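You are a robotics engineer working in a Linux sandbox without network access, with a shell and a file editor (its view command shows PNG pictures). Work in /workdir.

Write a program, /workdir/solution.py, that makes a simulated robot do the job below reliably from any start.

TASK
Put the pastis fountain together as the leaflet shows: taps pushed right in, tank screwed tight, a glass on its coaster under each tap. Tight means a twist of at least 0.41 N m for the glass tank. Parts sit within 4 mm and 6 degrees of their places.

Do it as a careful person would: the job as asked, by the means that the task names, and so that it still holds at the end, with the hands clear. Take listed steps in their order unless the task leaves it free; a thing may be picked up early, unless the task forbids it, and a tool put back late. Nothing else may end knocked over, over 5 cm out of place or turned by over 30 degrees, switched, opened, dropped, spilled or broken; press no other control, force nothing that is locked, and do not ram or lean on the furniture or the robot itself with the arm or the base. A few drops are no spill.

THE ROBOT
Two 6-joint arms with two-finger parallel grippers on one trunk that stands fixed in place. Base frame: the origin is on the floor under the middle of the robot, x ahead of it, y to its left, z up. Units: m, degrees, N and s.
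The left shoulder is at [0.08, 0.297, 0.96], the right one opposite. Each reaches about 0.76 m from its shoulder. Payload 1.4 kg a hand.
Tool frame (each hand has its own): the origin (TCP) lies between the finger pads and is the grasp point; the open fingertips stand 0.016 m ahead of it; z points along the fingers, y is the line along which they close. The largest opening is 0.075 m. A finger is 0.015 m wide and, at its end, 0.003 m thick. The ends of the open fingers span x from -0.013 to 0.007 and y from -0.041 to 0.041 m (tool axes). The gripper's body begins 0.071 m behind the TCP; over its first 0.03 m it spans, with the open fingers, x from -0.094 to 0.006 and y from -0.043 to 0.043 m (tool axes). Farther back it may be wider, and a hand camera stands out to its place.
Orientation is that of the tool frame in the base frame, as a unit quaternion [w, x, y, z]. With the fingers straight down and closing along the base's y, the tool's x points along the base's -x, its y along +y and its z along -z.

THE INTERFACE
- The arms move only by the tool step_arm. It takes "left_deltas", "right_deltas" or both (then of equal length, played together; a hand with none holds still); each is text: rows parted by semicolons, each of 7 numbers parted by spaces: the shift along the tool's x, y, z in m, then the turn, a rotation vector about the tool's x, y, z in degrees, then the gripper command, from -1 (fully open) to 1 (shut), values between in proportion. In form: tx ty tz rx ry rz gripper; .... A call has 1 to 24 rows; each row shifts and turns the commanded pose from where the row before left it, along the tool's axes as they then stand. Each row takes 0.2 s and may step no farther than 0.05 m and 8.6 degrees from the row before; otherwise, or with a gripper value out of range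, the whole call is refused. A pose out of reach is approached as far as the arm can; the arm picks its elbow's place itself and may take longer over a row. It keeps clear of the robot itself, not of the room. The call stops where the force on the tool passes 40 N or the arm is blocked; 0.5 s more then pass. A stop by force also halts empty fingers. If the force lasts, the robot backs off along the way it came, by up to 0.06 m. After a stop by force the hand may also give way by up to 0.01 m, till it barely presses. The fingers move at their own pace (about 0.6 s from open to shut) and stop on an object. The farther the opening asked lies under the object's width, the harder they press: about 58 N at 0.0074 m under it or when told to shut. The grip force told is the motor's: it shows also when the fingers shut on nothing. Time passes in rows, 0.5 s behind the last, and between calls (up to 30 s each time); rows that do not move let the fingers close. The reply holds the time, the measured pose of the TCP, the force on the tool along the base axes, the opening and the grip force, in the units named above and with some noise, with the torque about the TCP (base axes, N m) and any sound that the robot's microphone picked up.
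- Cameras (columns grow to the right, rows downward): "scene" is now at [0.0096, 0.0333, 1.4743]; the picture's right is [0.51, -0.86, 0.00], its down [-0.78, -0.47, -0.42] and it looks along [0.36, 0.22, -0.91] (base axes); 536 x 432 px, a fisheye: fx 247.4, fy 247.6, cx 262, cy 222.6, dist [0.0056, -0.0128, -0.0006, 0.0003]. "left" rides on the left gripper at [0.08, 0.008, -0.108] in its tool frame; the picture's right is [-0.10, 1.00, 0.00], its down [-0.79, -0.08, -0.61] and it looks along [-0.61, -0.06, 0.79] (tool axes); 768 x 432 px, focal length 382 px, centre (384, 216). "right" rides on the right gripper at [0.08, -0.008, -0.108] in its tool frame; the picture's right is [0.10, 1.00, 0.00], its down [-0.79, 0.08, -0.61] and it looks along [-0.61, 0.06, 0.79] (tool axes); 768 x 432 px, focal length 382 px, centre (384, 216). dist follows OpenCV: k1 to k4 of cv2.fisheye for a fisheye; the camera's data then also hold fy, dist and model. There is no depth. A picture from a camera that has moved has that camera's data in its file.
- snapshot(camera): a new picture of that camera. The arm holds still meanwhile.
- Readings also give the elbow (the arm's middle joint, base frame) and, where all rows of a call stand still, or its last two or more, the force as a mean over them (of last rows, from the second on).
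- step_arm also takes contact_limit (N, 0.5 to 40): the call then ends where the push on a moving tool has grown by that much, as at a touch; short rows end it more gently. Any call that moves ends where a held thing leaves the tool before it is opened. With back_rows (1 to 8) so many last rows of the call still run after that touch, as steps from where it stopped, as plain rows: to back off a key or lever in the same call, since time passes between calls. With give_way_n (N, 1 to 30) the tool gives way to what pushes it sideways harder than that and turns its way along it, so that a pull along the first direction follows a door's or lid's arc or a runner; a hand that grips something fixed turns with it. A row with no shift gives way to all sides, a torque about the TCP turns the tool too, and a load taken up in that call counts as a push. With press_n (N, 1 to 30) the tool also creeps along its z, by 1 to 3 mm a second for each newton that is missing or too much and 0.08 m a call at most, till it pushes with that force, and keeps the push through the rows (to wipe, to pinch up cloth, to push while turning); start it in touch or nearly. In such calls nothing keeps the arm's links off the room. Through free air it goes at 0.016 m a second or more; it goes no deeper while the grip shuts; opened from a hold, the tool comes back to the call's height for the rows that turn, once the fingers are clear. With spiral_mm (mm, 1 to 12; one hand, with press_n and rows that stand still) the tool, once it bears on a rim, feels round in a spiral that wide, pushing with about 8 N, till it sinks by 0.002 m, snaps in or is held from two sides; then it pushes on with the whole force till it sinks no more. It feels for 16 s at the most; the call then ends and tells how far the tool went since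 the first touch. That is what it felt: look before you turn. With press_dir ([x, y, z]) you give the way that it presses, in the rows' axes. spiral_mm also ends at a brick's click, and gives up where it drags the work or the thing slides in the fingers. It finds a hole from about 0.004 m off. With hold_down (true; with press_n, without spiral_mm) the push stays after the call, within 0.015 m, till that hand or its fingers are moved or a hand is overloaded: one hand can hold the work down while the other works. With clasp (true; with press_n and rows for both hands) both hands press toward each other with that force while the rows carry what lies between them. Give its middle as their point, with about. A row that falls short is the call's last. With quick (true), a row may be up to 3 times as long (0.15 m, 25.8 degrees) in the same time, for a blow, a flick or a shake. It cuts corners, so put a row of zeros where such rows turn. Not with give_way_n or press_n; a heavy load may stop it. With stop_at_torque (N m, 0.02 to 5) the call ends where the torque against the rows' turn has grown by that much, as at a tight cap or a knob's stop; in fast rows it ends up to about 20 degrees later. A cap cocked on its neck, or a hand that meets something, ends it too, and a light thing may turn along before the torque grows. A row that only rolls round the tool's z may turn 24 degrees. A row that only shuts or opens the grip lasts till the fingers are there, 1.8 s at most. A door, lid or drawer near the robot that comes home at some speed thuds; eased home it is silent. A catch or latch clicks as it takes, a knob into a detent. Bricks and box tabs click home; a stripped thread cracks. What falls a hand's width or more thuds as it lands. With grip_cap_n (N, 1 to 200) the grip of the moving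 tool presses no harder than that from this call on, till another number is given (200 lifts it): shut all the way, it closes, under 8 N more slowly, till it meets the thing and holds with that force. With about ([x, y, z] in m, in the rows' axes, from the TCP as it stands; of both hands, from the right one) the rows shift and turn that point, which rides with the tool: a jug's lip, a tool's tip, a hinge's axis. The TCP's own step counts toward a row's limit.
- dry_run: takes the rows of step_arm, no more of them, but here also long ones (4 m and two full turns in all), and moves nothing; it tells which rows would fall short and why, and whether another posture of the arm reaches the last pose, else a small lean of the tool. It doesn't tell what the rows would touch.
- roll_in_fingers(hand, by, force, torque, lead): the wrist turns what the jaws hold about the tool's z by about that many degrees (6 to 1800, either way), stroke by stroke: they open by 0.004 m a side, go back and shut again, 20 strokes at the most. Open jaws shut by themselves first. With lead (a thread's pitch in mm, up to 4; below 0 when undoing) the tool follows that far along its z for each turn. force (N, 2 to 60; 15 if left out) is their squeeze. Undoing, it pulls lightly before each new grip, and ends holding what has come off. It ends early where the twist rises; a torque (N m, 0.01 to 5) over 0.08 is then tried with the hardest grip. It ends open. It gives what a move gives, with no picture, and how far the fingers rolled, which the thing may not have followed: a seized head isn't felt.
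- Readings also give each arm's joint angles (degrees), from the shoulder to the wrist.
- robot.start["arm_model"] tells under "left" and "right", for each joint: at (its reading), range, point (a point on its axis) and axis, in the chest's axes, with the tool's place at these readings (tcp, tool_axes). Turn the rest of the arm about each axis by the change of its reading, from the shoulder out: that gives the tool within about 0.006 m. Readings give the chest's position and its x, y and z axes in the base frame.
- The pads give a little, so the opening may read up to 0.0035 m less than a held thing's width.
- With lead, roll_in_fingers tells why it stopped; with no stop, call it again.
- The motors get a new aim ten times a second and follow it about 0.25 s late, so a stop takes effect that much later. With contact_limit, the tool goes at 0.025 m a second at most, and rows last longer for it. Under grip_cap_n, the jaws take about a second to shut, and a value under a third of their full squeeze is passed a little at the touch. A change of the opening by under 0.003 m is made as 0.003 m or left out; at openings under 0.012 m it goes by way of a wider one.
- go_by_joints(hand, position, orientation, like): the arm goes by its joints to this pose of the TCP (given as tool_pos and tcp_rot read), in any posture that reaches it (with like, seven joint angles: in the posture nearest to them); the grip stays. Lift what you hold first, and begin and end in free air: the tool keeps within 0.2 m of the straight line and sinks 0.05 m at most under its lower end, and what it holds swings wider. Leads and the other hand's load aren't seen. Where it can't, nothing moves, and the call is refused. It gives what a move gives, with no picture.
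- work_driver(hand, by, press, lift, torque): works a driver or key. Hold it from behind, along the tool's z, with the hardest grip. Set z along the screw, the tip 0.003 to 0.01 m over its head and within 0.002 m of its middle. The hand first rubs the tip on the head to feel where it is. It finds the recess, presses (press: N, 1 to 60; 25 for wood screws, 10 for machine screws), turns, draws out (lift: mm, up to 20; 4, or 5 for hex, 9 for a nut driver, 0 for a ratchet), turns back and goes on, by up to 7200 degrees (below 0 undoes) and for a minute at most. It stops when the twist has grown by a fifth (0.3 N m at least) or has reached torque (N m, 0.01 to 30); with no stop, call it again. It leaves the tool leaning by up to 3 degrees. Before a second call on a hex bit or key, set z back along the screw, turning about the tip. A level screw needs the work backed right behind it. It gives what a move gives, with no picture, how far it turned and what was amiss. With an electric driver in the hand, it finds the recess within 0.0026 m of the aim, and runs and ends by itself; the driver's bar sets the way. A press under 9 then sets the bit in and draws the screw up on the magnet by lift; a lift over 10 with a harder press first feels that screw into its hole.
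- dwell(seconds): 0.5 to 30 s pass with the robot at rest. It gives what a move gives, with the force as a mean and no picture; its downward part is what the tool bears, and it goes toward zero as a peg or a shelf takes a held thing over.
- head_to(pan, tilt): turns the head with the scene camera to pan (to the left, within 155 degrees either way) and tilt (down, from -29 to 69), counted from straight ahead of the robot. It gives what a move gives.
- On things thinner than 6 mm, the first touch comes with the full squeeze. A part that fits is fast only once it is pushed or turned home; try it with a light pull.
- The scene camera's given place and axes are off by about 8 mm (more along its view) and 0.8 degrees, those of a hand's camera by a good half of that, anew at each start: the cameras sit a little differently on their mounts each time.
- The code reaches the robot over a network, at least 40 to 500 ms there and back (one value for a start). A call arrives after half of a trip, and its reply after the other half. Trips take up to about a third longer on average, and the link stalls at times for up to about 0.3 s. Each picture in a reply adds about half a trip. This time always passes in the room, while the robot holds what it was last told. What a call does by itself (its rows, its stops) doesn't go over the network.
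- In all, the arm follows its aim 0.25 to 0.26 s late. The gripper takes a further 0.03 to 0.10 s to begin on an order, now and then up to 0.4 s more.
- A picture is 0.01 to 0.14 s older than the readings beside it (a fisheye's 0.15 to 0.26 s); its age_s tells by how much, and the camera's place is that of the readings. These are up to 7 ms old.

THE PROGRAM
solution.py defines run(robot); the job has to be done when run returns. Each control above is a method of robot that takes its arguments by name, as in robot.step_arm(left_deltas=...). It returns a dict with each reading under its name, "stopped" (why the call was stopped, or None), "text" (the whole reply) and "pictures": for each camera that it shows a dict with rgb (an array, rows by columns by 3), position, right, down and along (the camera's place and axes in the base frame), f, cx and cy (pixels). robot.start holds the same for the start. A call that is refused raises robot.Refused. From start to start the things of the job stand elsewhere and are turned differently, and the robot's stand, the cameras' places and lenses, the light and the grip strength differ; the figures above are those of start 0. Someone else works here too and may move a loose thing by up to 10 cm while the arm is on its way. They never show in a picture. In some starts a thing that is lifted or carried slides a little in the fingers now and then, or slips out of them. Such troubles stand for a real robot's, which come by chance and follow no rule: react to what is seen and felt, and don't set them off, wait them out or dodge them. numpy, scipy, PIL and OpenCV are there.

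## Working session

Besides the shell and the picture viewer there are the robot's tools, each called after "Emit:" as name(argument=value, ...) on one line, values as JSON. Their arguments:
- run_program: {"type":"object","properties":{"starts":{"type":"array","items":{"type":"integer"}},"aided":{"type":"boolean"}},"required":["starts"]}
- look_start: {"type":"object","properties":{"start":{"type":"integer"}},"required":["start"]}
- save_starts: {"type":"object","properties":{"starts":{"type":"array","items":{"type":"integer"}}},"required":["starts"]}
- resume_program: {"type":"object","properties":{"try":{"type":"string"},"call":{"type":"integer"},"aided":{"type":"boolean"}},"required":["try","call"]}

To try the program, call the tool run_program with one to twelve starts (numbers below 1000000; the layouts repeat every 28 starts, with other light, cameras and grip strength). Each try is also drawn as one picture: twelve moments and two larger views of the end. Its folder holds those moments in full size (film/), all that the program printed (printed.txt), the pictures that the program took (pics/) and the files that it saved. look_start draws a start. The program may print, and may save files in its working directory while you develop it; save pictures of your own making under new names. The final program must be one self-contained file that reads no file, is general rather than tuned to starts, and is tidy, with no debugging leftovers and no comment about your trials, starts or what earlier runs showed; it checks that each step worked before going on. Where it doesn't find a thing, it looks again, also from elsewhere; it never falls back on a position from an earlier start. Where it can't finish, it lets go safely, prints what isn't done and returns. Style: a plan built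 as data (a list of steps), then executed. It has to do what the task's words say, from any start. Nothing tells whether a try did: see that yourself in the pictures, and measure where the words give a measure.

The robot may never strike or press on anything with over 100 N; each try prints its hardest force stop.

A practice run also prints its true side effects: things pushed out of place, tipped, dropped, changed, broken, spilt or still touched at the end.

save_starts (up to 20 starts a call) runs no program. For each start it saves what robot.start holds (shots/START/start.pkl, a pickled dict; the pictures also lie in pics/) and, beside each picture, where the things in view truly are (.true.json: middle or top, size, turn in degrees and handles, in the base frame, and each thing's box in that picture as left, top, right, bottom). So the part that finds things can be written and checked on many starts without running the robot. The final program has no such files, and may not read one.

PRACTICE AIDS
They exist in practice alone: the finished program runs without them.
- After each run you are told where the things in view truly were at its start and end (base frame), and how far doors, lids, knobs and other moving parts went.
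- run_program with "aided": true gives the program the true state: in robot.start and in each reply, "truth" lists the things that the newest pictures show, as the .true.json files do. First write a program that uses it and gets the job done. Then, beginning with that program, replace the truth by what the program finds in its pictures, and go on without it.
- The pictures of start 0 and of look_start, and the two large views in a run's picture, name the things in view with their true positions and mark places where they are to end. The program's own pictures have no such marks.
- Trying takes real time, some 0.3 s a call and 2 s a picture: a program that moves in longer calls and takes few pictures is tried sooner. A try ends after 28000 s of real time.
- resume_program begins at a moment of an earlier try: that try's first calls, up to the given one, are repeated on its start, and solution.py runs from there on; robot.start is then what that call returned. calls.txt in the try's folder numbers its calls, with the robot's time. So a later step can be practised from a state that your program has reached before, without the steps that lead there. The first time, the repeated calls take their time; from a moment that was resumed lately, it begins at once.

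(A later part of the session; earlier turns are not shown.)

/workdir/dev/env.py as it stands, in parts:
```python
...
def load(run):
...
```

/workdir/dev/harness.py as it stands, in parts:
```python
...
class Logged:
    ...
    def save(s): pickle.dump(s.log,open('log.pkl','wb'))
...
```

Emit:
run_program(starts=[1010,1011,1012,1013,1014,1015,1016,1017,1018,1019], aided=false)

```text
start 1010: the program ran to its end; ended at 1058 s after 624 calls; force stops 0; side effects: none; picture: runs/044_start1010/film.png
truly, at the start (base frame, m): fountain foot middle [0.502, 0.175, 0.811], turned -90.0 degrees; blue coaster middle [0.36, 0.265, 0.749], turned 144.0 degrees; blue coaster middle [0.392, 0.032, 0.749], turned 107.0 degrees; pastis glass middle [0.548, 0.376, 0.779], turned -115.0 degrees; pastis glass middle [0.479, -0.025, 0.779], turned 2.0 degrees; tap block middle [0.355, 0.654, 0.745], turned -177.0 degrees; little tap middle [0.402, -0.11, 0.771], turned -90.0 degrees; little tap middle [0.482, -0.11, 0.771], turned -90.0 degrees; rubber seal middle [0.402, 0.535, 0.754], turned -90.0 degrees; ice sieve middle [0.503, -0.283, 0.758], turned 168.0 degrees; fountain lid middle [0.38, -0.236, 0.763], turned 86.0 degrees; glass tank middle [0.544, 0.48, 0.792], turned 91.0 degrees
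truly, at the end (base frame, m): fountain foot middle [0.469, 0.15, 0.811], turned -170.0 degrees; blue coaster middle [0.539, 0.163, 0.767], turned 140.0 degrees; blue coaster middle [0.399, 0.137, 0.767], turned 87.0 degrees; pastis glass middle [0.4, 0.136, 0.801], turned 42.0 degrees; tap block middle [0.469, 0.15, 0.884], turned 8.0 degrees; little tap middle [0.425, 0.145, 0.88], turned -174.0 degrees; ice sieve middle [0.469, 0.149, 0.987], turned -139.0 degrees; fountain lid middle [0.47, 0.149, 1.023], turned 124.0 degrees; glass tank middle [0.469, 0.15, 0.946], turned -106.0 degrees
The fountain is assembled.

start 1011: the program ran to its end; ended at 852 s after 543 calls; force stops 0; side effects: none; picture: runs/044_start1011/film.png
truly, at the start (base frame, m): fountain foot middle [0.461, 0.017, 0.811], turned -1.0 degrees; blue coaster middle [0.349, 0.241, 0.748], turned -106.0 degrees; blue coaster middle [0.347, -0.138, 0.747], turned 93.0 degrees; pastis glass middle [0.502, 0.207, 0.779], turned -90.0 degrees; pastis glass middle [0.544, -0.107, 0.779], turned -176.0 degrees; tap block middle [0.401, 0.451, 0.762], turned 99.0 degrees; little tap middle [0.402, -0.26, 0.771], turned -90.0 degrees; little tap middle [0.482, -0.26, 0.771], turned -90.0 degrees; rubber seal middle [0.402, 0.385, 0.754], turned -90.0 degrees; ice sieve middle [0.334, -0.24, 0.758], turned 97.0 degrees; fountain lid middle [0.551, -0.279, 0.763], turned 122.0 degrees; glass tank middle [0.526, 0.386, 0.792], turned -80.0 degrees; yellow parts board middle [0.517, 0.025, 0.749], turned -90.0 degrees
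truly, at the end (base frame, m): fountain foot middle [0.411, 0.045, 0.811], turned -90.0 degrees; blue coaster middle [0.411, 0.116, 0.767], turned -30.0 degrees; blue coaster middle [0.412, -0.027, 0.767], turned -176.0 degrees; pastis glass middle [0.413, 0.115, 0.801], turned -135.0 degrees; pastis glass middle [0.411, -0.028, 0.801], turned -146.0 degrees; tap block middle [0.411, 0.045, 0.884], turned 88.0 degrees; little tap middle [0.41, 0.001, 0.88], turned -90.0 degrees; little tap middle [0.413, 0.089, 0.88], turned 88.0 degrees; ice sieve middle [0.412, 0.045, 0.987], turned 143.0 degrees; fountain lid middle [0.413, 0.045, 1.023], turned 165.0 degrees; glass tank middle [0.411, 0.045, 0.946], turned 73.0 degrees
The fountain is assembled.

start 1012: the program ran to its end; ended at 740 s after 521 calls; force stops 0; side effects: none; picture: runs/044_start1012/film.png
truly, at the start (base frame, m): fountain foot middle [0.502, 0.121, 0.811], turned -1.0 degrees; blue coaster middle [0.355, 0.297, 0.749], turned -34.0 degrees; blue coaster middle [0.354, -0.006, 0.749], turned -134.0 degrees; pastis glass middle [0.512, 0.292, 0.779], turned -18.0 degrees; pastis glass middle [0.502, -0.007, 0.779], turned -90.0 degrees; tap block middle [0.465, 0.606, 0.762], turned -38.0 degrees; little tap middle [0.402, -0.11, 0.771], turned -90.0 degrees; little tap middle [0.482, -0.11, 0.771], turned -90.0 degrees; rubber seal middle [0.402, 0.535, 0.754], turned -90.0 degrees; fountain lid middle [0.336, -0.264, 0.758], turned -6.0 degrees; glass tank middle [0.507, 0.485, 0.792], turned -90.0 degrees; yellow parts board middle [0.517, 0.175, 0.749], turned -90.0 degrees
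truly, at the end (base frame, m): fountain foot middle [0.502, 0.121, 0.811], turned -1.0 degrees; blue coaster middle [0.431, 0.122, 0.767], turned -65.0 degrees; blue coaster middle [0.573, 0.12, 0.767], turned -120.0 degrees; pastis glass middle [0.432, 0.12, 0.801], turned -34.0 degrees; tap block middle [0.502, 0.121, 0.884], turned 177.0 degrees; little tap middle [0.458, 0.124, 0.88], turned 176.0 degrees; ice sieve middle [0.501, 0.121, 0.987], turned 62.0 degrees; fountain lid middle [0.5, 0.121, 1.023], turned 57.0 degrees; glass tank middle [0.502, 0.121, 0.946], turned 62.0 degrees
The fountain is assembled.

start 1013: the program ran to its end; ended at 804 s after 537 calls; force stops 0; side effects: none; picture: runs/044_start1013/film.png
truly, at the start (base frame, m): fountain foot middle [0.499, 0.036, 0.811], turned 155.0 degrees; blue coaster middle [0.293, 0.128, 0.746], turned -160.0 degrees; blue coaster middle [0.315, -0.071, 0.749], turned 134.0 degrees; pastis glass middle [0.452, 0.207, 0.779], turned -90.0 degrees; pastis glass middle [0.468, -0.144, 0.779], turned -18.0 degrees; tap block middle [0.346, 0.244, 0.762], turned -84.0 degrees; little tap middle [0.352, -0.26, 0.771], turned -90.0 degrees; little tap middle [0.432, -0.26, 0.771], turned -90.0 degrees; rubber seal middle [0.352, 0.385, 0.754], turned -90.0 degrees; ice sieve middle [0.431, -0.394, 0.763], turned 141.0 degrees; fountain lid middle [0.494, -0.288, 0.763], turned -90.0 degrees; glass tank middle [0.457, 0.335, 0.792], turned -90.0 degrees; yellow parts board middle [0.467, 0.025, 0.749], turned -90.0 degrees
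truly, at the end (base frame, m): fountain foot middle [0.433, 0.045, 0.811], turned -170.0 degrees; blue coaster middle [0.363, 0.033, 0.767], turned 88.0 degrees; pastis glass middle [0.505, 0.057, 0.801], turned -95.0 degrees; pastis glass middle [0.364, 0.035, 0.801], turned -8.0 degrees; tap block middle [0.433, 0.045, 0.884], turned -172.0 degrees; little tap middle [0.476, 0.052, 0.88], turned 8.0 degrees; little tap middle [0.389, 0.04, 0.88], turned -173.0 degrees; rubber seal middle [0.433, 0.045, 0.893], turned -98.0 degrees; ice sieve middle [0.432, 0.045, 0.987], turned -167.0 degrees; fountain lid middle [0.431, 0.046, 1.023], turned -52.0 degrees; glass tank middle [0.433, 0.045, 0.946], turned 71.0 degrees
The fountain is assembled.

start 1014: the program ran to its end; ended at 882 s after 610 calls; force stops 1, the hardest at 40 N; side effects: none; picture: runs/044_start1014/film.png
truly, at the start (base frame, m): fountain foot middle [0.48, 0.113, 0.811], turned -2.0 degrees; blue coaster middle [0.343, 0.372, 0.746], turned -50.0 degrees; blue coaster middle [0.402, -0.05, 0.749], turned -90.0 degrees; pastis glass middle [0.52, 0.301, 0.779], turned 13.0 degrees; pastis glass middle [0.545, -0.066, 0.779], turned 71.0 degrees; tap block middle [0.44, 0.555, 0.762], turned 56.0 degrees; little tap middle [0.402, -0.16, 0.771], turned -90.0 degrees; little tap middle [0.482, -0.16, 0.771], turned -90.0 degrees; rubber seal middle [0.402, 0.485, 0.754], turned -90.0 degrees; ice sieve middle [0.522, -0.252, 0.763], turned -62.0 degrees; fountain lid middle [0.407, -0.297, 0.763], turned 135.0 degrees; glass tank middle [0.491, 0.456, 0.792], turned -93.0 degrees; yellow parts board middle [0.517, 0.125, 0.749], turned -90.0 degrees
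truly, at the end (base frame, m): fountain foot middle [0.48, 0.112, 0.811], turned -2.0 degrees; blue coaster middle [0.408, 0.114, 0.767], turned 160.0 degrees; blue coaster middle [0.552, 0.11, 0.767], turned -77.0 degrees; pastis glass middle [0.41, 0.112, 0.801], turned 85.0 degrees; tap block middle [0.48, 0.112, 0.884], turned -2.0 degrees; little tap middle [0.436, 0.113, 0.88], turned 179.0 degrees; ice sieve middle [0.48, 0.112, 0.987], turned -74.0 degrees; fountain lid middle [0.481, 0.112, 1.023], turned 174.0 degrees; glass tank middle [0.48, 0.112, 0.946], turned 74.0 degrees
The fountain is assembled.

start 1015: the program ran to its end; ended at 851 s after 599 calls; force stops 0; side effects: none; picture: runs/044_start1015/film.png
truly, at the start (base frame, m): fountain foot middle [0.499, 0.202, 0.811], turned 110.0 degrees; blue coaster middle [0.311, 0.34, 0.749], turned 12.0 degrees; blue coaster middle [0.31, 0.016, 0.749], turned -160.0 degrees; pastis glass middle [0.482, 0.389, 0.779], turned -178.0 degrees; pastis glass middle [0.49, -0.028, 0.779], turned -4.0 degrees; tap block middle [0.328, 0.249, 0.762], turned -2.0 degrees; little tap middle [0.352, -0.11, 0.771], turned -90.0 degrees; little tap middle [0.432, -0.11, 0.771], turned -90.0 degrees; ice sieve middle [0.436, -0.258, 0.763], turned -19.0 degrees; fountain lid middle [0.334, -0.277, 0.759], turned -146.0 degrees; glass tank middle [0.481, 0.501, 0.792], turned 153.0 degrees; yellow parts board middle [0.467, 0.175, 0.749], turned -90.0 degrees
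truly, at the end (base frame, m): fountain foot middle [0.431, 0.105, 0.811], turned 30.0 degrees; blue coaster middle [0.494, 0.141, 0.767], turned -17.0 degrees; blue coaster middle [0.369, 0.07, 0.767], turned -175.0 degrees; pastis glass middle [0.495, 0.14, 0.801], turned 167.0 degrees; pastis glass middle [0.371, 0.071, 0.801], turned 11.0 degrees; tap block middle [0.431, 0.105, 0.884], turned 28.0 degrees; little tap middle [0.392, 0.085, 0.88], turned -152.0 degrees; little tap middle [0.47, 0.126, 0.88], turned 28.0 degrees; rubber seal middle [0.432, 0.106, 0.893], turned -138.0 degrees; ice sieve middle [0.431, 0.106, 0.987], turned 25.0 degrees; fountain lid middle [0.432, 0.107, 1.023], turned -56.0 degrees; glass tank middle [0.431, 0.105, 0.946], turned -100.0 degrees
The fountain is assembled.

start 1016: the program ran to its end; ended at 920 s after 568 calls; force stops 0; side effects: none; picture: runs/044_start1016/film.png
truly, at the start (base frame, m): fountain foot middle [0.539, 0.086, 0.811], turned -89.0 degrees; blue coaster middle [0.426, 0.25, 0.749], turned 27.0 degrees; blue coaster middle [0.434, 0.027, 0.749], turned -12.0 degrees; pastis glass middle [0.578, 0.294, 0.779], turned 41.0 degrees; pastis glass middle [0.595, -0.093, 0.779], turned -15.0 degrees; tap block middle [0.479, 0.368, 0.762], turned -111.0 degrees; little tap middle [0.447, -0.201, 0.771], turned -89.0 degrees; little tap middle [0.527, -0.199, 0.771], turned -89.0 degrees; rubber seal middle [0.43, 0.444, 0.754], turned -89.0 degrees; ice sieve middle [0.544, -0.368, 0.759], turned 108.0 degrees; fountain lid middle [0.449, -0.301, 0.763], turned -89.0 degrees; glass tank middle [0.571, 0.478, 0.792], turned -59.0 degrees; yellow parts board middle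 [0.554, 0.087, 0.749], turned -89.0 degrees
truly, at the end (base frame, m): fountain foot middle [0.444, -0.006, 0.811], turned -90.0 degrees; blue coaster middle [0.444, 0.066, 0.767], turned -34.0 degrees; blue coaster middle [0.445, -0.077, 0.767], turned 18.0 degrees; pastis glass middle [0.446, -0.079, 0.801], turned -31.0 degrees; pastis glass middle [0.443, 0.068, 0.801], turned -35.0 degrees; tap block middle [0.444, -0.006, 0.884], turned -92.0 degrees; little tap middle [0.443, -0.049, 0.88], turned -91.0 degrees; little tap middle [0.446, 0.038, 0.88], turned 88.0 degrees; rubber seal middle [0.444, -0.005, 0.893], turned -169.0 degrees; ice sieve middle [0.445, -0.006, 0.987], turned 174.0 degrees; fountain lid middle [0.445, -0.007, 1.023], turned -48.0 degrees; glass tank middle [0.444, -0.006, 0.946], turned 91.0 degrees
The fountain is assembled.

start 1017: the program ran to its end; ended at 854 s after 586 calls; force stops 0; side effects: none; picture: runs/044_start1017/film.png
truly, at the start (base frame, m): fountain foot middle [0.57, 0.055, 0.811], turned -81.0 degrees; blue coaster middle [0.435, 0.159, 0.749], turned -26.0 degrees; blue coaster middle [0.394, -0.009, 0.746], turned -39.0 degrees; pastis glass middle [0.567, 0.237, 0.779], turned -96.0 degrees; pastis glass middle [0.552, -0.136, 0.779], turned -179.0 degrees; tap block middle [0.428, 0.29, 0.762], turned 38.0 degrees; little tap middle [0.452, -0.21, 0.771], turned -90.0 degrees; little tap middle [0.532, -0.21, 0.771], turned -90.0 degrees; rubber seal middle [0.452, 0.435, 0.754], turned -90.0 degrees; ice sieve middle [0.579, -0.381, 0.758], turned -154.0 degrees; fountain lid middle [0.409, -0.106, 0.763], turned 104.0 degrees; glass tank middle [0.589, 0.405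, 0.792], turned 92.0 degrees
truly, at the end (base frame, m): fountain foot middle [0.515, 0.094, 0.811], turned -150.0 degrees; blue coaster middle [0.578, 0.129, 0.767], turned 5.0 degrees; blue coaster middle [0.454, 0.058, 0.767], turned -34.0 degrees; pastis glass middle [0.454, 0.058, 0.801], turned -151.0 degrees; tap block middle [0.515, 0.094, 0.884], turned 27.0 degrees; little tap middle [0.476, 0.074, 0.88], turned -153.0 degrees; ice sieve middle [0.515, 0.094, 0.987], turned -80.0 degrees; fountain lid middle [0.514, 0.094, 1.023], turned 124.0 degrees; glass tank middle [0.515, 0.094, 0.946], turned -100.0 degrees
The fountain is assembled.

start 1018: the program ran to its end; ended at 942 s after 615 calls; force stops 0; side effects: none; picture: runs/044_start1018/film.png
truly, at the start (base frame, m): fountain foot middle [0.528, 0.138, 0.811], turned 102.0 degrees; blue coaster middle [0.399, 0.395, 0.749], turned -98.0 degrees; blue coaster middle [0.383, -0.054, 0.749], turned 96.0 degrees; pastis glass middle [0.502, 0.307, 0.779], turned -90.0 degrees; pastis glass middle [0.502, -0.057, 0.779], turned -90.0 degrees; tap block middle [0.361, 0.222, 0.762], turned 24.0 degrees; little tap middle [0.402, -0.16, 0.771], turned -90.0 degrees; little tap middle [0.482, -0.16, 0.771], turned -90.0 degrees; rubber seal middle [0.402, 0.485, 0.754], turned -90.0 degrees; ice sieve middle [0.448, -0.296, 0.763], turned -23.0 degrees; fountain lid middle [0.34, -0.252, 0.759], turned 94.0 degrees; glass tank middle [0.53, 0.448, 0.792], turned 160.0 degrees; yellow parts board middle [0.517, 0.125, 0.749], turned -90.0 degrees
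truly, at the end (base frame, m): fountain foot middle [0.464, 0.1, 0.811], turned 40.0 degrees; blue coaster middle [0.52, 0.146, 0.767], turned -101.0 degrees; blue coaster middle [0.41, 0.054, 0.767], turned 108.0 degrees; pastis glass middle [0.521, 0.146, 0.801], turned -80.0 degrees; pastis glass middle [0.412, 0.054, 0.801], turned -79.0 degrees; tap block middle [0.464, 0.1, 0.884], turned 38.0 degrees; little tap middle [0.429, 0.073, 0.88], turned -144.0 degrees; ice sieve middle [0.465, 0.099, 0.987], turned 14.0 degrees; fountain lid middle [0.465, 0.099, 1.023], turned 164.0 degrees; glass tank middle [0.464, 0.1, 0.946], turned -35.0 degrees
The fountain is assembled.

start 1019: the program ran to its end; ended at 777 s after 569 calls; force stops 0; side effects: none; picture: runs/044_start1019/film.png
truly, at the start (base frame, m): fountain foot middle [0.489, 0.133, 0.811], turned -29.0 degrees; blue coaster middle [0.446, 0.289, 0.749], turned -90.0 degrees; blue coaster middle [0.404, -0.078, 0.749], turned 49.0 degrees; pastis glass middle [0.56, 0.311, 0.779], turned -112.0 degrees; pastis glass middle [0.589, -0.066, 0.779], turned -117.0 degrees; tap block middle [0.445, 0.384, 0.762], turned -90.0 degrees; little tap middle [0.45, -0.171, 0.771], turned -90.0 degrees; little tap middle [0.53, -0.171, 0.771], turned -90.0 degrees; rubber seal middle [0.444, 0.474, 0.754], turned -90.0 degrees; fountain lid middle [0.466, -0.322, 0.763], turned -94.0 degrees; glass tank middle [0.58, 0.444, 0.792], turned 28.0 degrees; yellow parts board middle [0.562, 0.115, 0.749], turned -90.0 degrees
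truly, at the end (base frame, m): fountain foot middle [0.514, 0.1, 0.811], turned 40.0 degrees; blue coaster middle [0.459, 0.053, 0.767], turned -66.0 degrees; blue coaster middle [0.57, 0.146, 0.767], turned 104.0 degrees; pastis glass middle [0.571, 0.146, 0.801], turned -102.0 degrees; pastis glass middle [0.46, 0.055, 0.801], turned -92.0 degrees; tap block middle [0.514, 0.1, 0.884], turned -142.0 degrees; little tap middle [0.548, 0.127, 0.88], turned 38.0 degrees; little tap middle [0.479, 0.073, 0.88], turned -143.0 degrees; rubber seal middle [0.514, 0.1, 0.893], turned -97.0 degrees; ice sieve middle [0.514, 0.101, 0.987], turned -54.0 degrees; fountain lid middle [0.515, 0.101, 1.023], turned -54.0 degrees; glass tank middle [0.514, 0.1, 0.946], turned -170.0 degrees
The fountain is assembled.
```

```bash
cd /workdir && md5sum solution.py bak/solution_j.py runs/044_start10*/solution.py && cat dev/after.py dev/mont.py && for d in runs/044_start*; do echo "$d: $(cat $d/printed.txt | tr '\n' ' ' | cut -c1-200)"; done; ls runs/044_start1014 runs/044_start1014/film
```

```text
599ba0809412d8bd72fdade4af6160d5  solution.py
599ba0809412d8bd72fdade4af6160d5  bak/solution_j.py
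599ba0809412d8bd72fdade4af6160d5  runs/044_start1010/solution.py
599ba0809412d8bd72fdade4af6160d5  runs/044_start1011/solution.py
599ba0809412d8bd72fdade4af6160d5  runs/044_start1012/solution.py
599ba0809412d8bd72fdade4af6160d5  runs/044_start1013/solution.py
599ba0809412d8bd72fdade4af6160d5  runs/044_start1014/solution.py
599ba0809412d8bd72fdade4af6160d5  runs/044_start1015/solution.py
599ba0809412d8bd72fdade4af6160d5  runs/044_start1016/solution.py
599ba0809412d8bd72fdade4af6160d5  runs/044_start1017/solution.py
599ba0809412d8bd72fdade4af6160d5  runs/044_start1018/solution.py
599ba0809412d8bd72fdade4af6160d5  runs/044_start1019/solution.py
import sys, glob, os, json
import numpy as np
from PIL import Image, ImageDraw
runs = sorted(glob.glob(f"/workdir/runs/{sys.argv[1]}_start*"))
runs = [r for r in runs if len(sys.argv) < 4 or r.split("start")[-1] in sys.argv[3:]]
k = int(sys.argv[2])
W, H, C = 768, 432, 2
im = Image.new("RGB", (W * C, H * ((len(runs) + C - 1) // C)))
for i, run in enumerate(runs):
    fs = sorted(glob.glob(f"{run}/pics/*.png"), key=lambda f: int(os.path.basename(f).split("_")[0]))
    n = [int(os.path.basename(f).split("_")[0]) for f in fs]
    j = int(np.argmax(np.diff(n))) + 1 + k
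    p = Image.open(fs[j]).convert("RGB").rotate(180)
    ImageDraw.Draw(p).text((3, 3), run[-4:] + " " + os.path.basename(fs[j]), fill=(255, 255, 0))
    im.paste(p, (i % C * W, i // C * H))
im.save("/workdir/dev/b.png")
import sys, glob, os
from PIL import Image, ImageDraw
run, a, b = sys.argv[1], int(sys.argv[2]), int(sys.argv[3])
fs = sorted(glob.glob(f"/workdir/runs/{run}/pics/*.png"), key=lambda f: int(os.path.basename(f).split("_")[0]))
fs = fs[a:b] if b else fs[a:]
W, H, C = 384, 216, 5
im = Image.new("RGB", (W * C, H * ((len(fs) + C - 1) // C)))
for i, f in enumerate(fs):
    p = Image.open(f).convert("RGB").resize((W, H))
    ImageDraw.Draw(p).text((3, 3), os.path.basename(f), fill=(255, 255, 0))
    im.paste(p, (i % C * W, i // C * H))
im.save("/workdir/dev/b.png")
runs/044_start1010: The fountain is assembled. 
runs/044_start1011: The fountain is assembled. 
runs/044_start1012: The fountain is assembled. 
runs/044_start1013: The fountain is assembled. 
runs/044_start1014: The fountain is assembled. 
runs/044_start1015: The fountain is assembled. 
runs/044_start1016: The fountain is assembled. 
runs/044_start1017: The fountain is assembled. 
runs/044_start1018: The fountain is assembled. 
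runs/044_start1019: The fountain is assembled. 
runs/044_start1014:
calls.txt
film
film.png
pics
printed.txt
solution.py

runs/044_start1014/film:
00_0s.png
01_30s.png
02_71s.png
03_95s.png
04_169s.png
05_210s.png
06_294s.png
07_375s.png
08_514s.png
09_637s.png
10_833s.png
11_882s.png
```

```bash
cd /workdir && python3 dev/after.py 044 0 1010 1011 1012 1013 1014 1015 && cp dev/b.png dev/v1.png && python3 dev/after.py 044 0 1016 1017 1018 1019 && cp dev/b.png dev/v2.png
```

```text
(no output)
```

View /workdir/dev/v1.png

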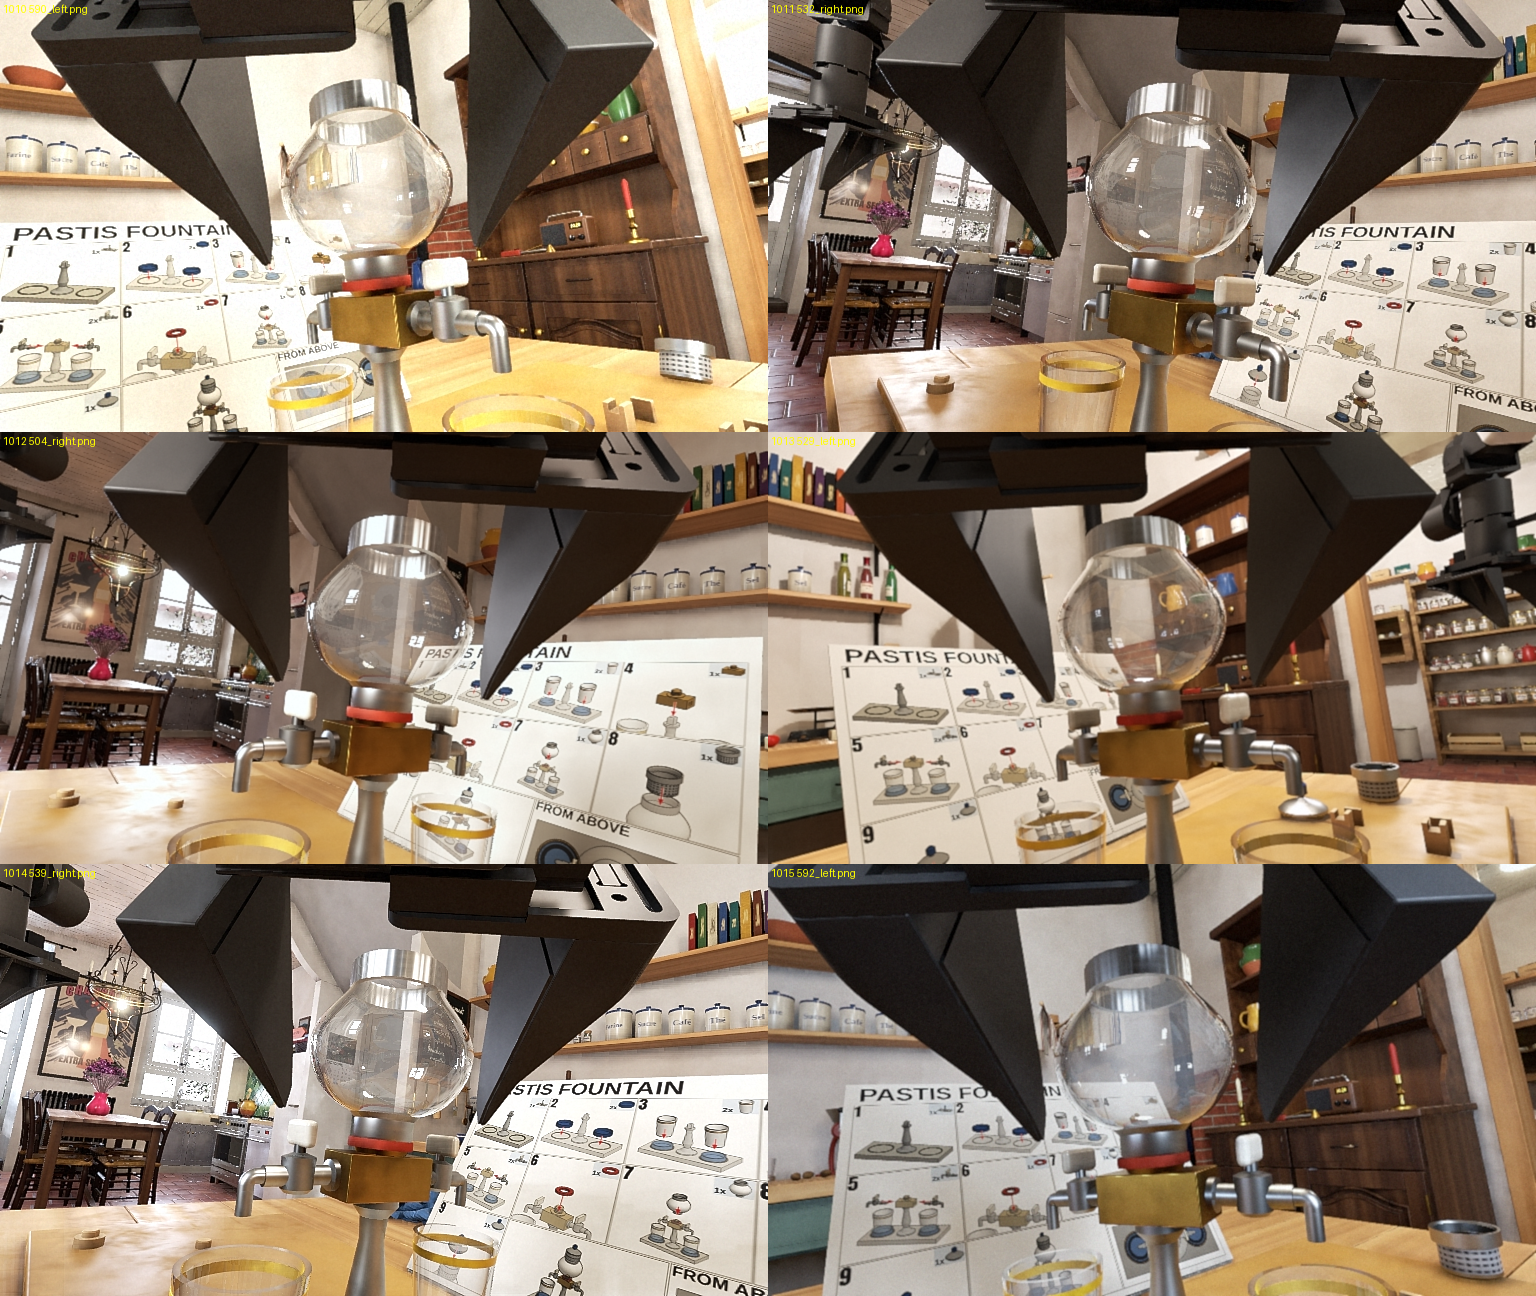

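View /workdir/dev/v2.png

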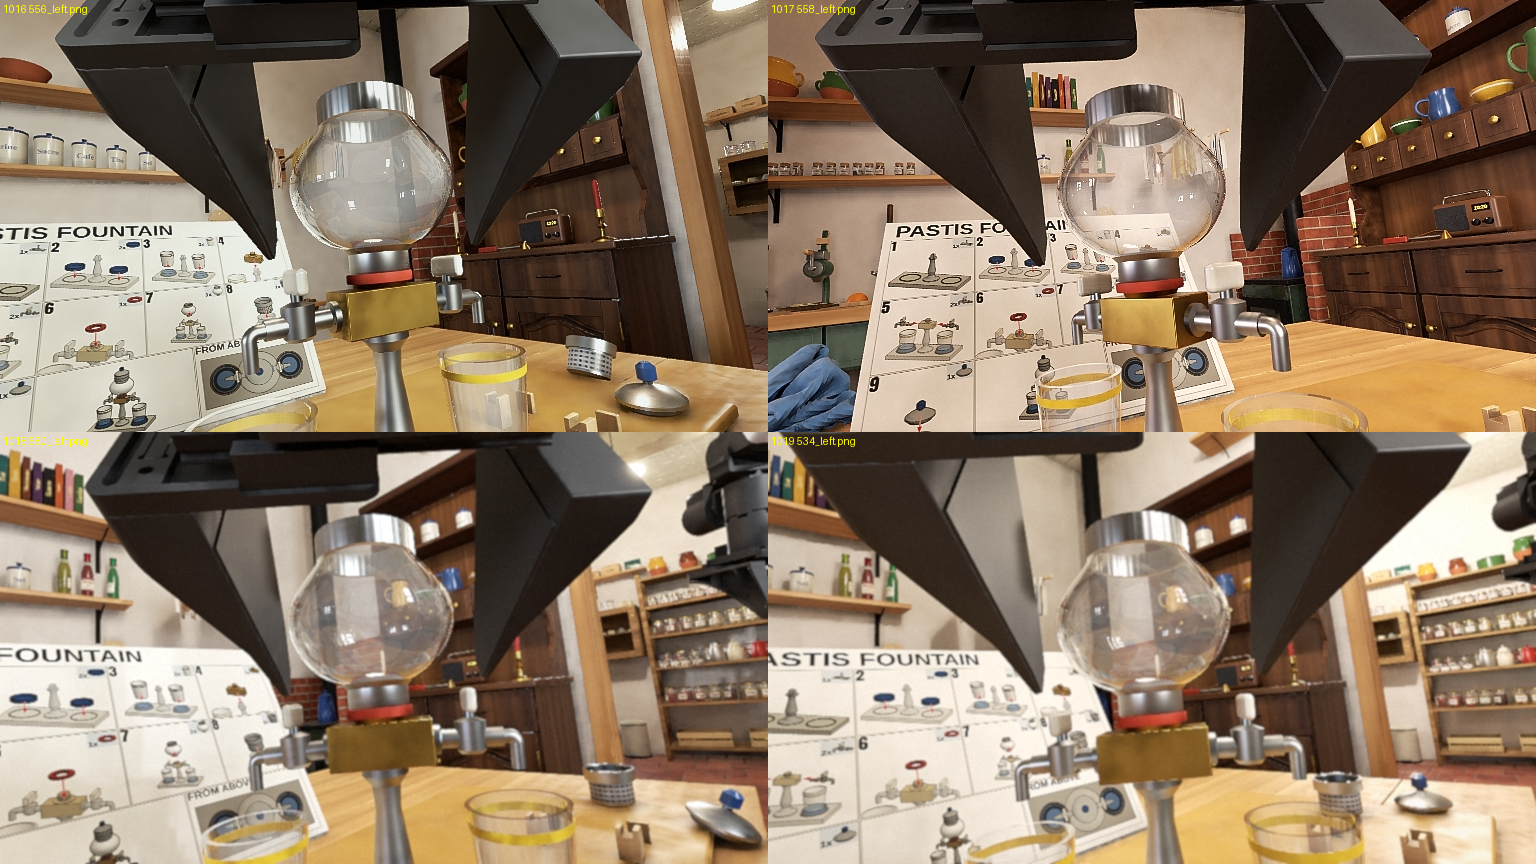

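View /workdir/runs/044_start1014/film.png

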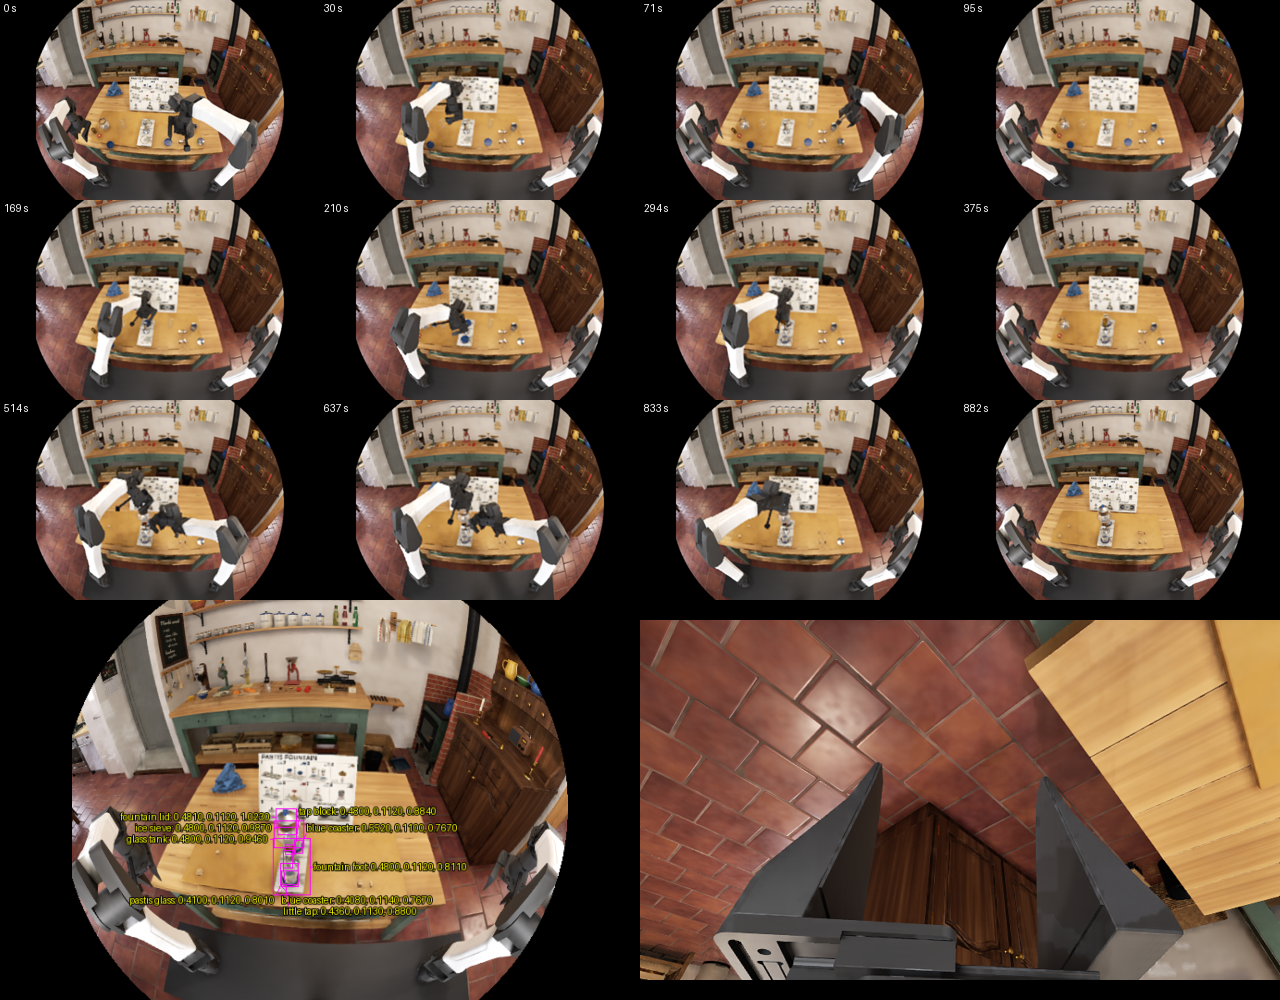

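```bash
cd /workdir && python3 - <<'EOF'
import glob,os
from PIL import Image
for d in sorted(glob.glob('runs/044_start*')):
    calls=[l.split() for l in open(d+'/calls.txt') if l[0].isdigit()]
    snaps=sum(c[3]=='snapshot' for c in calls if len(c)>3)
    print(d[-4:],len(calls),'calls',snaps,'snapshots',Image.open(d+'/film.png').size,len(os.listdir(d+'/pics')))
EOF
head -5 runs/044_start1014/calls.txt; awk 'NF>4' runs/044_start1014/calls.txt | head; ls runs/044_start1014/pics | tr '\n' ' '
```

```text
1010 624 calls 180 snapshots (1280, 1000) 366
1011 543 calls 153 snapshots (1280, 1000) 312
1012 521 calls 146 snapshots (1280, 1000) 298
1013 537 calls 152 snapshots (1280, 1000) 310
1014 610 calls 179 snapshots (1280, 1000) 364
1015 599 calls 174 snapshots (1280, 1000) 354
1016 568 calls 156 snapshots (1280, 1000) 318
1017 586 calls 167 snapshots (1280, 1000) 340
1018 615 calls 161 snapshots (1280, 1000) 328
1019 569 calls 160 snapshots (1280, 1000) 326
1 3.6 s step_arm
2 4.8 s step_arm
3 5.0 s snapshot
4 6.5 s step_arm
5 6.6 s snapshot
000_left.json 000_left.png 000_right.json 000_right.png 000_scene.json 000_scene.png 003_left.json 003_left.png 006_left.json 006_left.png 008_left.json 008_left.png 011_left.json 011_left.png 013_left.json 013_left.png 015_left.json 015_left.png 018_left.json 018_left.png 020_left.json 020_left.png 023_left.json 023_left.png 025_left.json 025_left.png 028_left.json 028_left.png 030_left.json 030_left.png 033_left.json 033_left.png 035_left.json 035_left.png 037_left.json 037_left.png 041_right.json 041_right.png 043_right.json 043_right.png 046_right.json 046_right.png 048_right.json 048_right.png 051_right.json 051_right.png 053_right.json 053_right.png 055_right.json 055_right.png 058_right.json 058_right.png 061_right.json 061_right.png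 063_right.json 063_right.png 066_right.json 066_right.png 068_right.json 068_right.png 071_right.json 071_right.png 073_right.json 073_right.png 075_right.json 075_right.png 081_left.json 081_left.png 087_left.json 087_left.png 090_left.json 090_left.png 092_left.json 092_left.png 094_left.json 094_left.png 096_left.json 096_left.png 098_left.json 098_left.png 103_left.json 103_left.png 105_left.json 105_left.png 107_left.json 107_left.png 109_left.json 109_left.png 112_left.json 112_left.png 114_left.json 114_left.png 119_left.json 119_left.png 123_left.json 123_left.png 126_left.json 126_left.png 133_left.json 133_left.png 137_left.json 137_left.png 139_left.json 139_left.png 141_left.json 141_left.png 143_left.json 143_left.png 146_left.json 146_left.png 150_left.json 150_left.png 153_left.json 153_left.png 158_left.json 158_left.png 163_left.json 163_left.png 166_left.json 166_left.png 168_left.json 168_left.png 170_left.json 170_left.png 172_left.json 172_left.png 174_left.json 174_left.png 176_left.json 176_left.png 181_left.json 181_left.png 184_left.json 184_left.png 187_left.json 187_left.png 194_left.json 194_left.png 196_left.json 196_left.png 198_left.json 198_left.png 200_left.json 200_left.png 202_left.json 202_left.png 204_left.json 204_left.png 207_left.json 207_left.png 211_left.json 211_left.png 214_left.json 214_left.png 218_left.json 218_left.png 225_left.json 225_left.png 227_left.json 227_left.png 229_left.json 229_left.png 232_left.json 232_left.png 234_left.json 234_left.png 236_left.json 236_left.png 238_left.json 238_left.png 243_left.json 243_left.png 246_left.json 246_left.png 250_left.json 250_left.png 254_left.json 254_left.png 256_left.json 256_left.png 258_left.json 258_left.png 260_left.json 260_left.png 262_left.json 262_left.png 264_left.json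 264_left.png 266_left.json 266_left.png 269_left.json 269_left.png 271_left.json 271_left.png 273_left.json 273_left.png 275_left.json 275_left.png 277_left.json 277_left.png 279_left.json 279_left.png 281_left.json 281_left.png 283_left.json 283_left.png 285_left.json 285_left.png 292_left.json 292_left.png 294_left.json 294_left.png 296_left.json 296_left.png 298_left.json 298_left.png 300_left.json 300_left.png 302_left.json 302_left.png 304_left.json 304_left.png 310_left.json 310_left.png 316_right.json 316_right.png 319_right.json 319_right.png 324_right.json 324_right.png 328_right.json 328_right.png 330_right.json 330_right.png 332_right.json 332_right.png 334_right.json 334_right.png 336_right.json 336_right.png 338_right.json 338_right.png 344_right.json 344_right.png 350_right.json 350_right.png 354_left.json 354_left.png 360_left.json 360_left.png 362_left.json 362_left.png 364_left.json 364_left.png 366_left.json 366_left.png 368_left.json 368_left.png 370_left.json 370_left.png 372_left.json 372_left.png 377_left.json 377_left.png 380_left.json 380_left.png 384_left.json 384_left.png 390_left.json 390_left.png 393_right.json 393_right.png 396_right.json 396_right.png 398_right.json 398_right.png 400_right.json 400_right.png 402_right.json 402_right.png 404_right.json 404_right.png 406_right.json 406_right.png 408_right.json 408_right.png 412_right.json 412_right.png 419_right.json 419_right.png 423_right.json 423_right.png 539_right.json 539_right.png 542_right.json 542_right.png 547_right.json 547_right.png 549_right.json 549_right.png 555_left.json 555_left.png 557_left.json 557_left.png 559_left.json 559_left.png 563_right.json 563_right.png 565_right.json 565_right.png 569_right.json 569_right.png 580_right.json 580_right.png 583_left.json 583_left.png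 587_right.json 587_right.png 590_right.json 590_right.png 592_right.json 592_right.png 595_left.json 595_left.png 598_left.json 598_left.png 606_left.json 606_left.png 608_left.json 608_left.png 610_left.json 610_left.png 612_left.json 612_left.png 614_left.json 614_left.png 616_left.json 616_left.png 618_left.json 618_left.png 624_left.json 624_left.png 627_left.json 627_left.png 630_left.json 630_left.png 639_left.json 639_left.png 641_left.json 641_left.png 643_left.json 643_left.png 645_left.json 645_left.png 647_left.json 647_left.png 649_left.json 649_left.png 651_left.json 651_left.png 655_left.json 655_left.png 658_left.json 658_left.png 
```

```bash
cd /workdir && cat runs/044_start1014/pics/081_left.json | head -c 600; echo; cat > dev/mont2.py <<'EOF'
import sys, glob, os
from PIL import Image, ImageDraw
run, a, b, out = sys.argv[1], int(sys.argv[2]), int(sys.argv[3]), sys.argv[4]
fs = [f for f in sorted(glob.glob(f"/workdir/runs/{run}/pics/*.png"), key=lambda f: int(os.path.basename(f).split("_")[0]))
      if a <= int(os.path.basename(f).split("_")[0]) <= b]
W, H, C = int(sys.argv[5]), int(sys.argv[5]) * 9 // 16, 1920 // int(sys.argv[5])
im = Image.new("RGB", (W * C, H * ((len(fs) + C - 1) // C)))
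for i, f in enumerate(fs):
    p = Image.open(f).convert("RGB").resize((W, H), Image.LANCZOS)
    d = ImageDraw.Draw(p); d.rectangle((0, 0, 36, 12), fill=0); d.text((2, 0), os.path.basename(f)[:5], fill=(255, 255, 0))
    im.paste(p, (i % C * W, i // C * H))
im.save(out)
EOF
python3 - <<'EOF'
import glob,os,json
for d in sorted(glob.glob('/workdir/runs/044_start*')):
    fs=sorted(glob.glob(d+'/pics/*.json'),key=lambda f:int(os.path.basename(f).split('_')[0]))[33:]
    s=''
    for f in fs:
        j=json.load(open(f));z=j['position'][2];down=j['along'][2]
        c='^' if z>1.02 and down<-0.8 else '.'
        s+=c
    print(d[-4:],s)
EOF
python3 dev/mont2.py 044_start1014 76 700 dev/v1.png 192
```

```text
{"position": [0.3117, 0.0399, 0.8759], "right": [0.7601, 0.6491, -0.0306], "down": [0.3423, -0.36, 0.8679], "along": [0.5523, -0.6701, -0.4958], "f": 382.2, "cx": 384.0, "cy": 216.0, "age_s": 0.083}
1010 ......................................................................................................................................................
1011 ...........................................................................................................................
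1012 ....................................................................................................................
1013 ^.........................................................................................................................
1014 .....................................................................................................................................................
1015 ................................................................................................................................................
1016 ..............................................................................................................................
1017 .........................................................................................................................................
1018 ...................................................................................................................................
1019 ..................................................................................................................................
```

View /workdir/dev/v1.png

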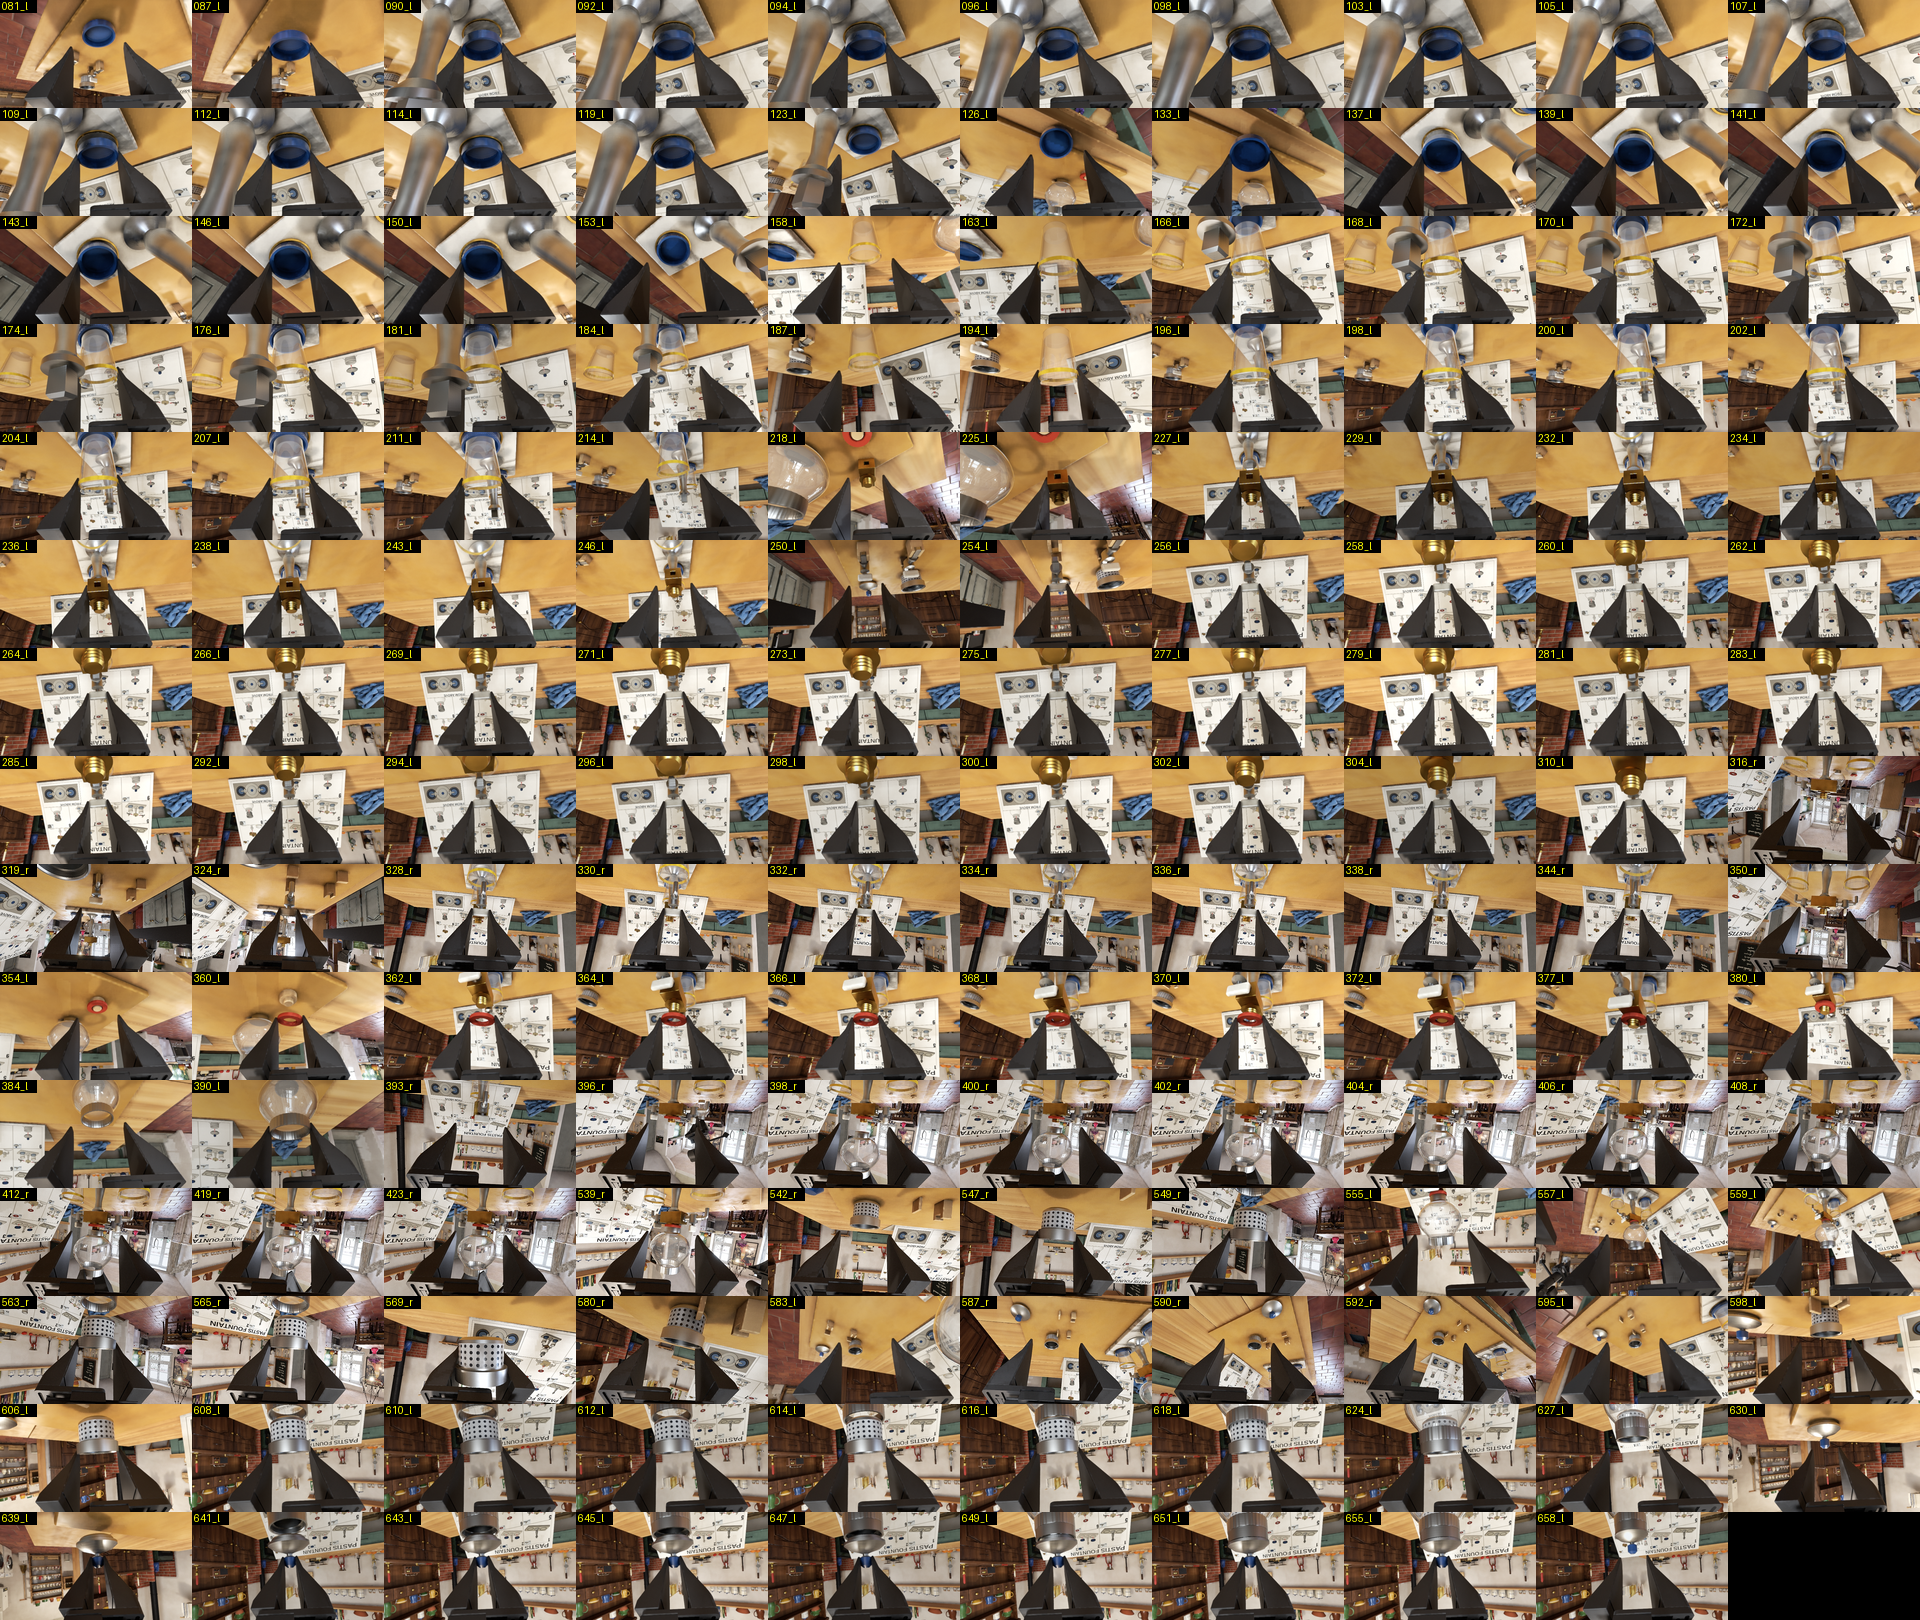

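```bash
cd /workdir && for s in 1010 1011 1012 1013 1015 1016 1017 1018 1019; do python3 dev/mont2.py 044_start$s 76 900 dev/m_$s.png 160; done; ls dev/m_10*
```

```text
dev/m_1010.png
dev/m_1011.png
dev/m_1012.png
dev/m_1013.png
dev/m_1015.png
dev/m_1016.png
dev/m_1017.png
dev/m_1018.png
dev/m_1019.png
```

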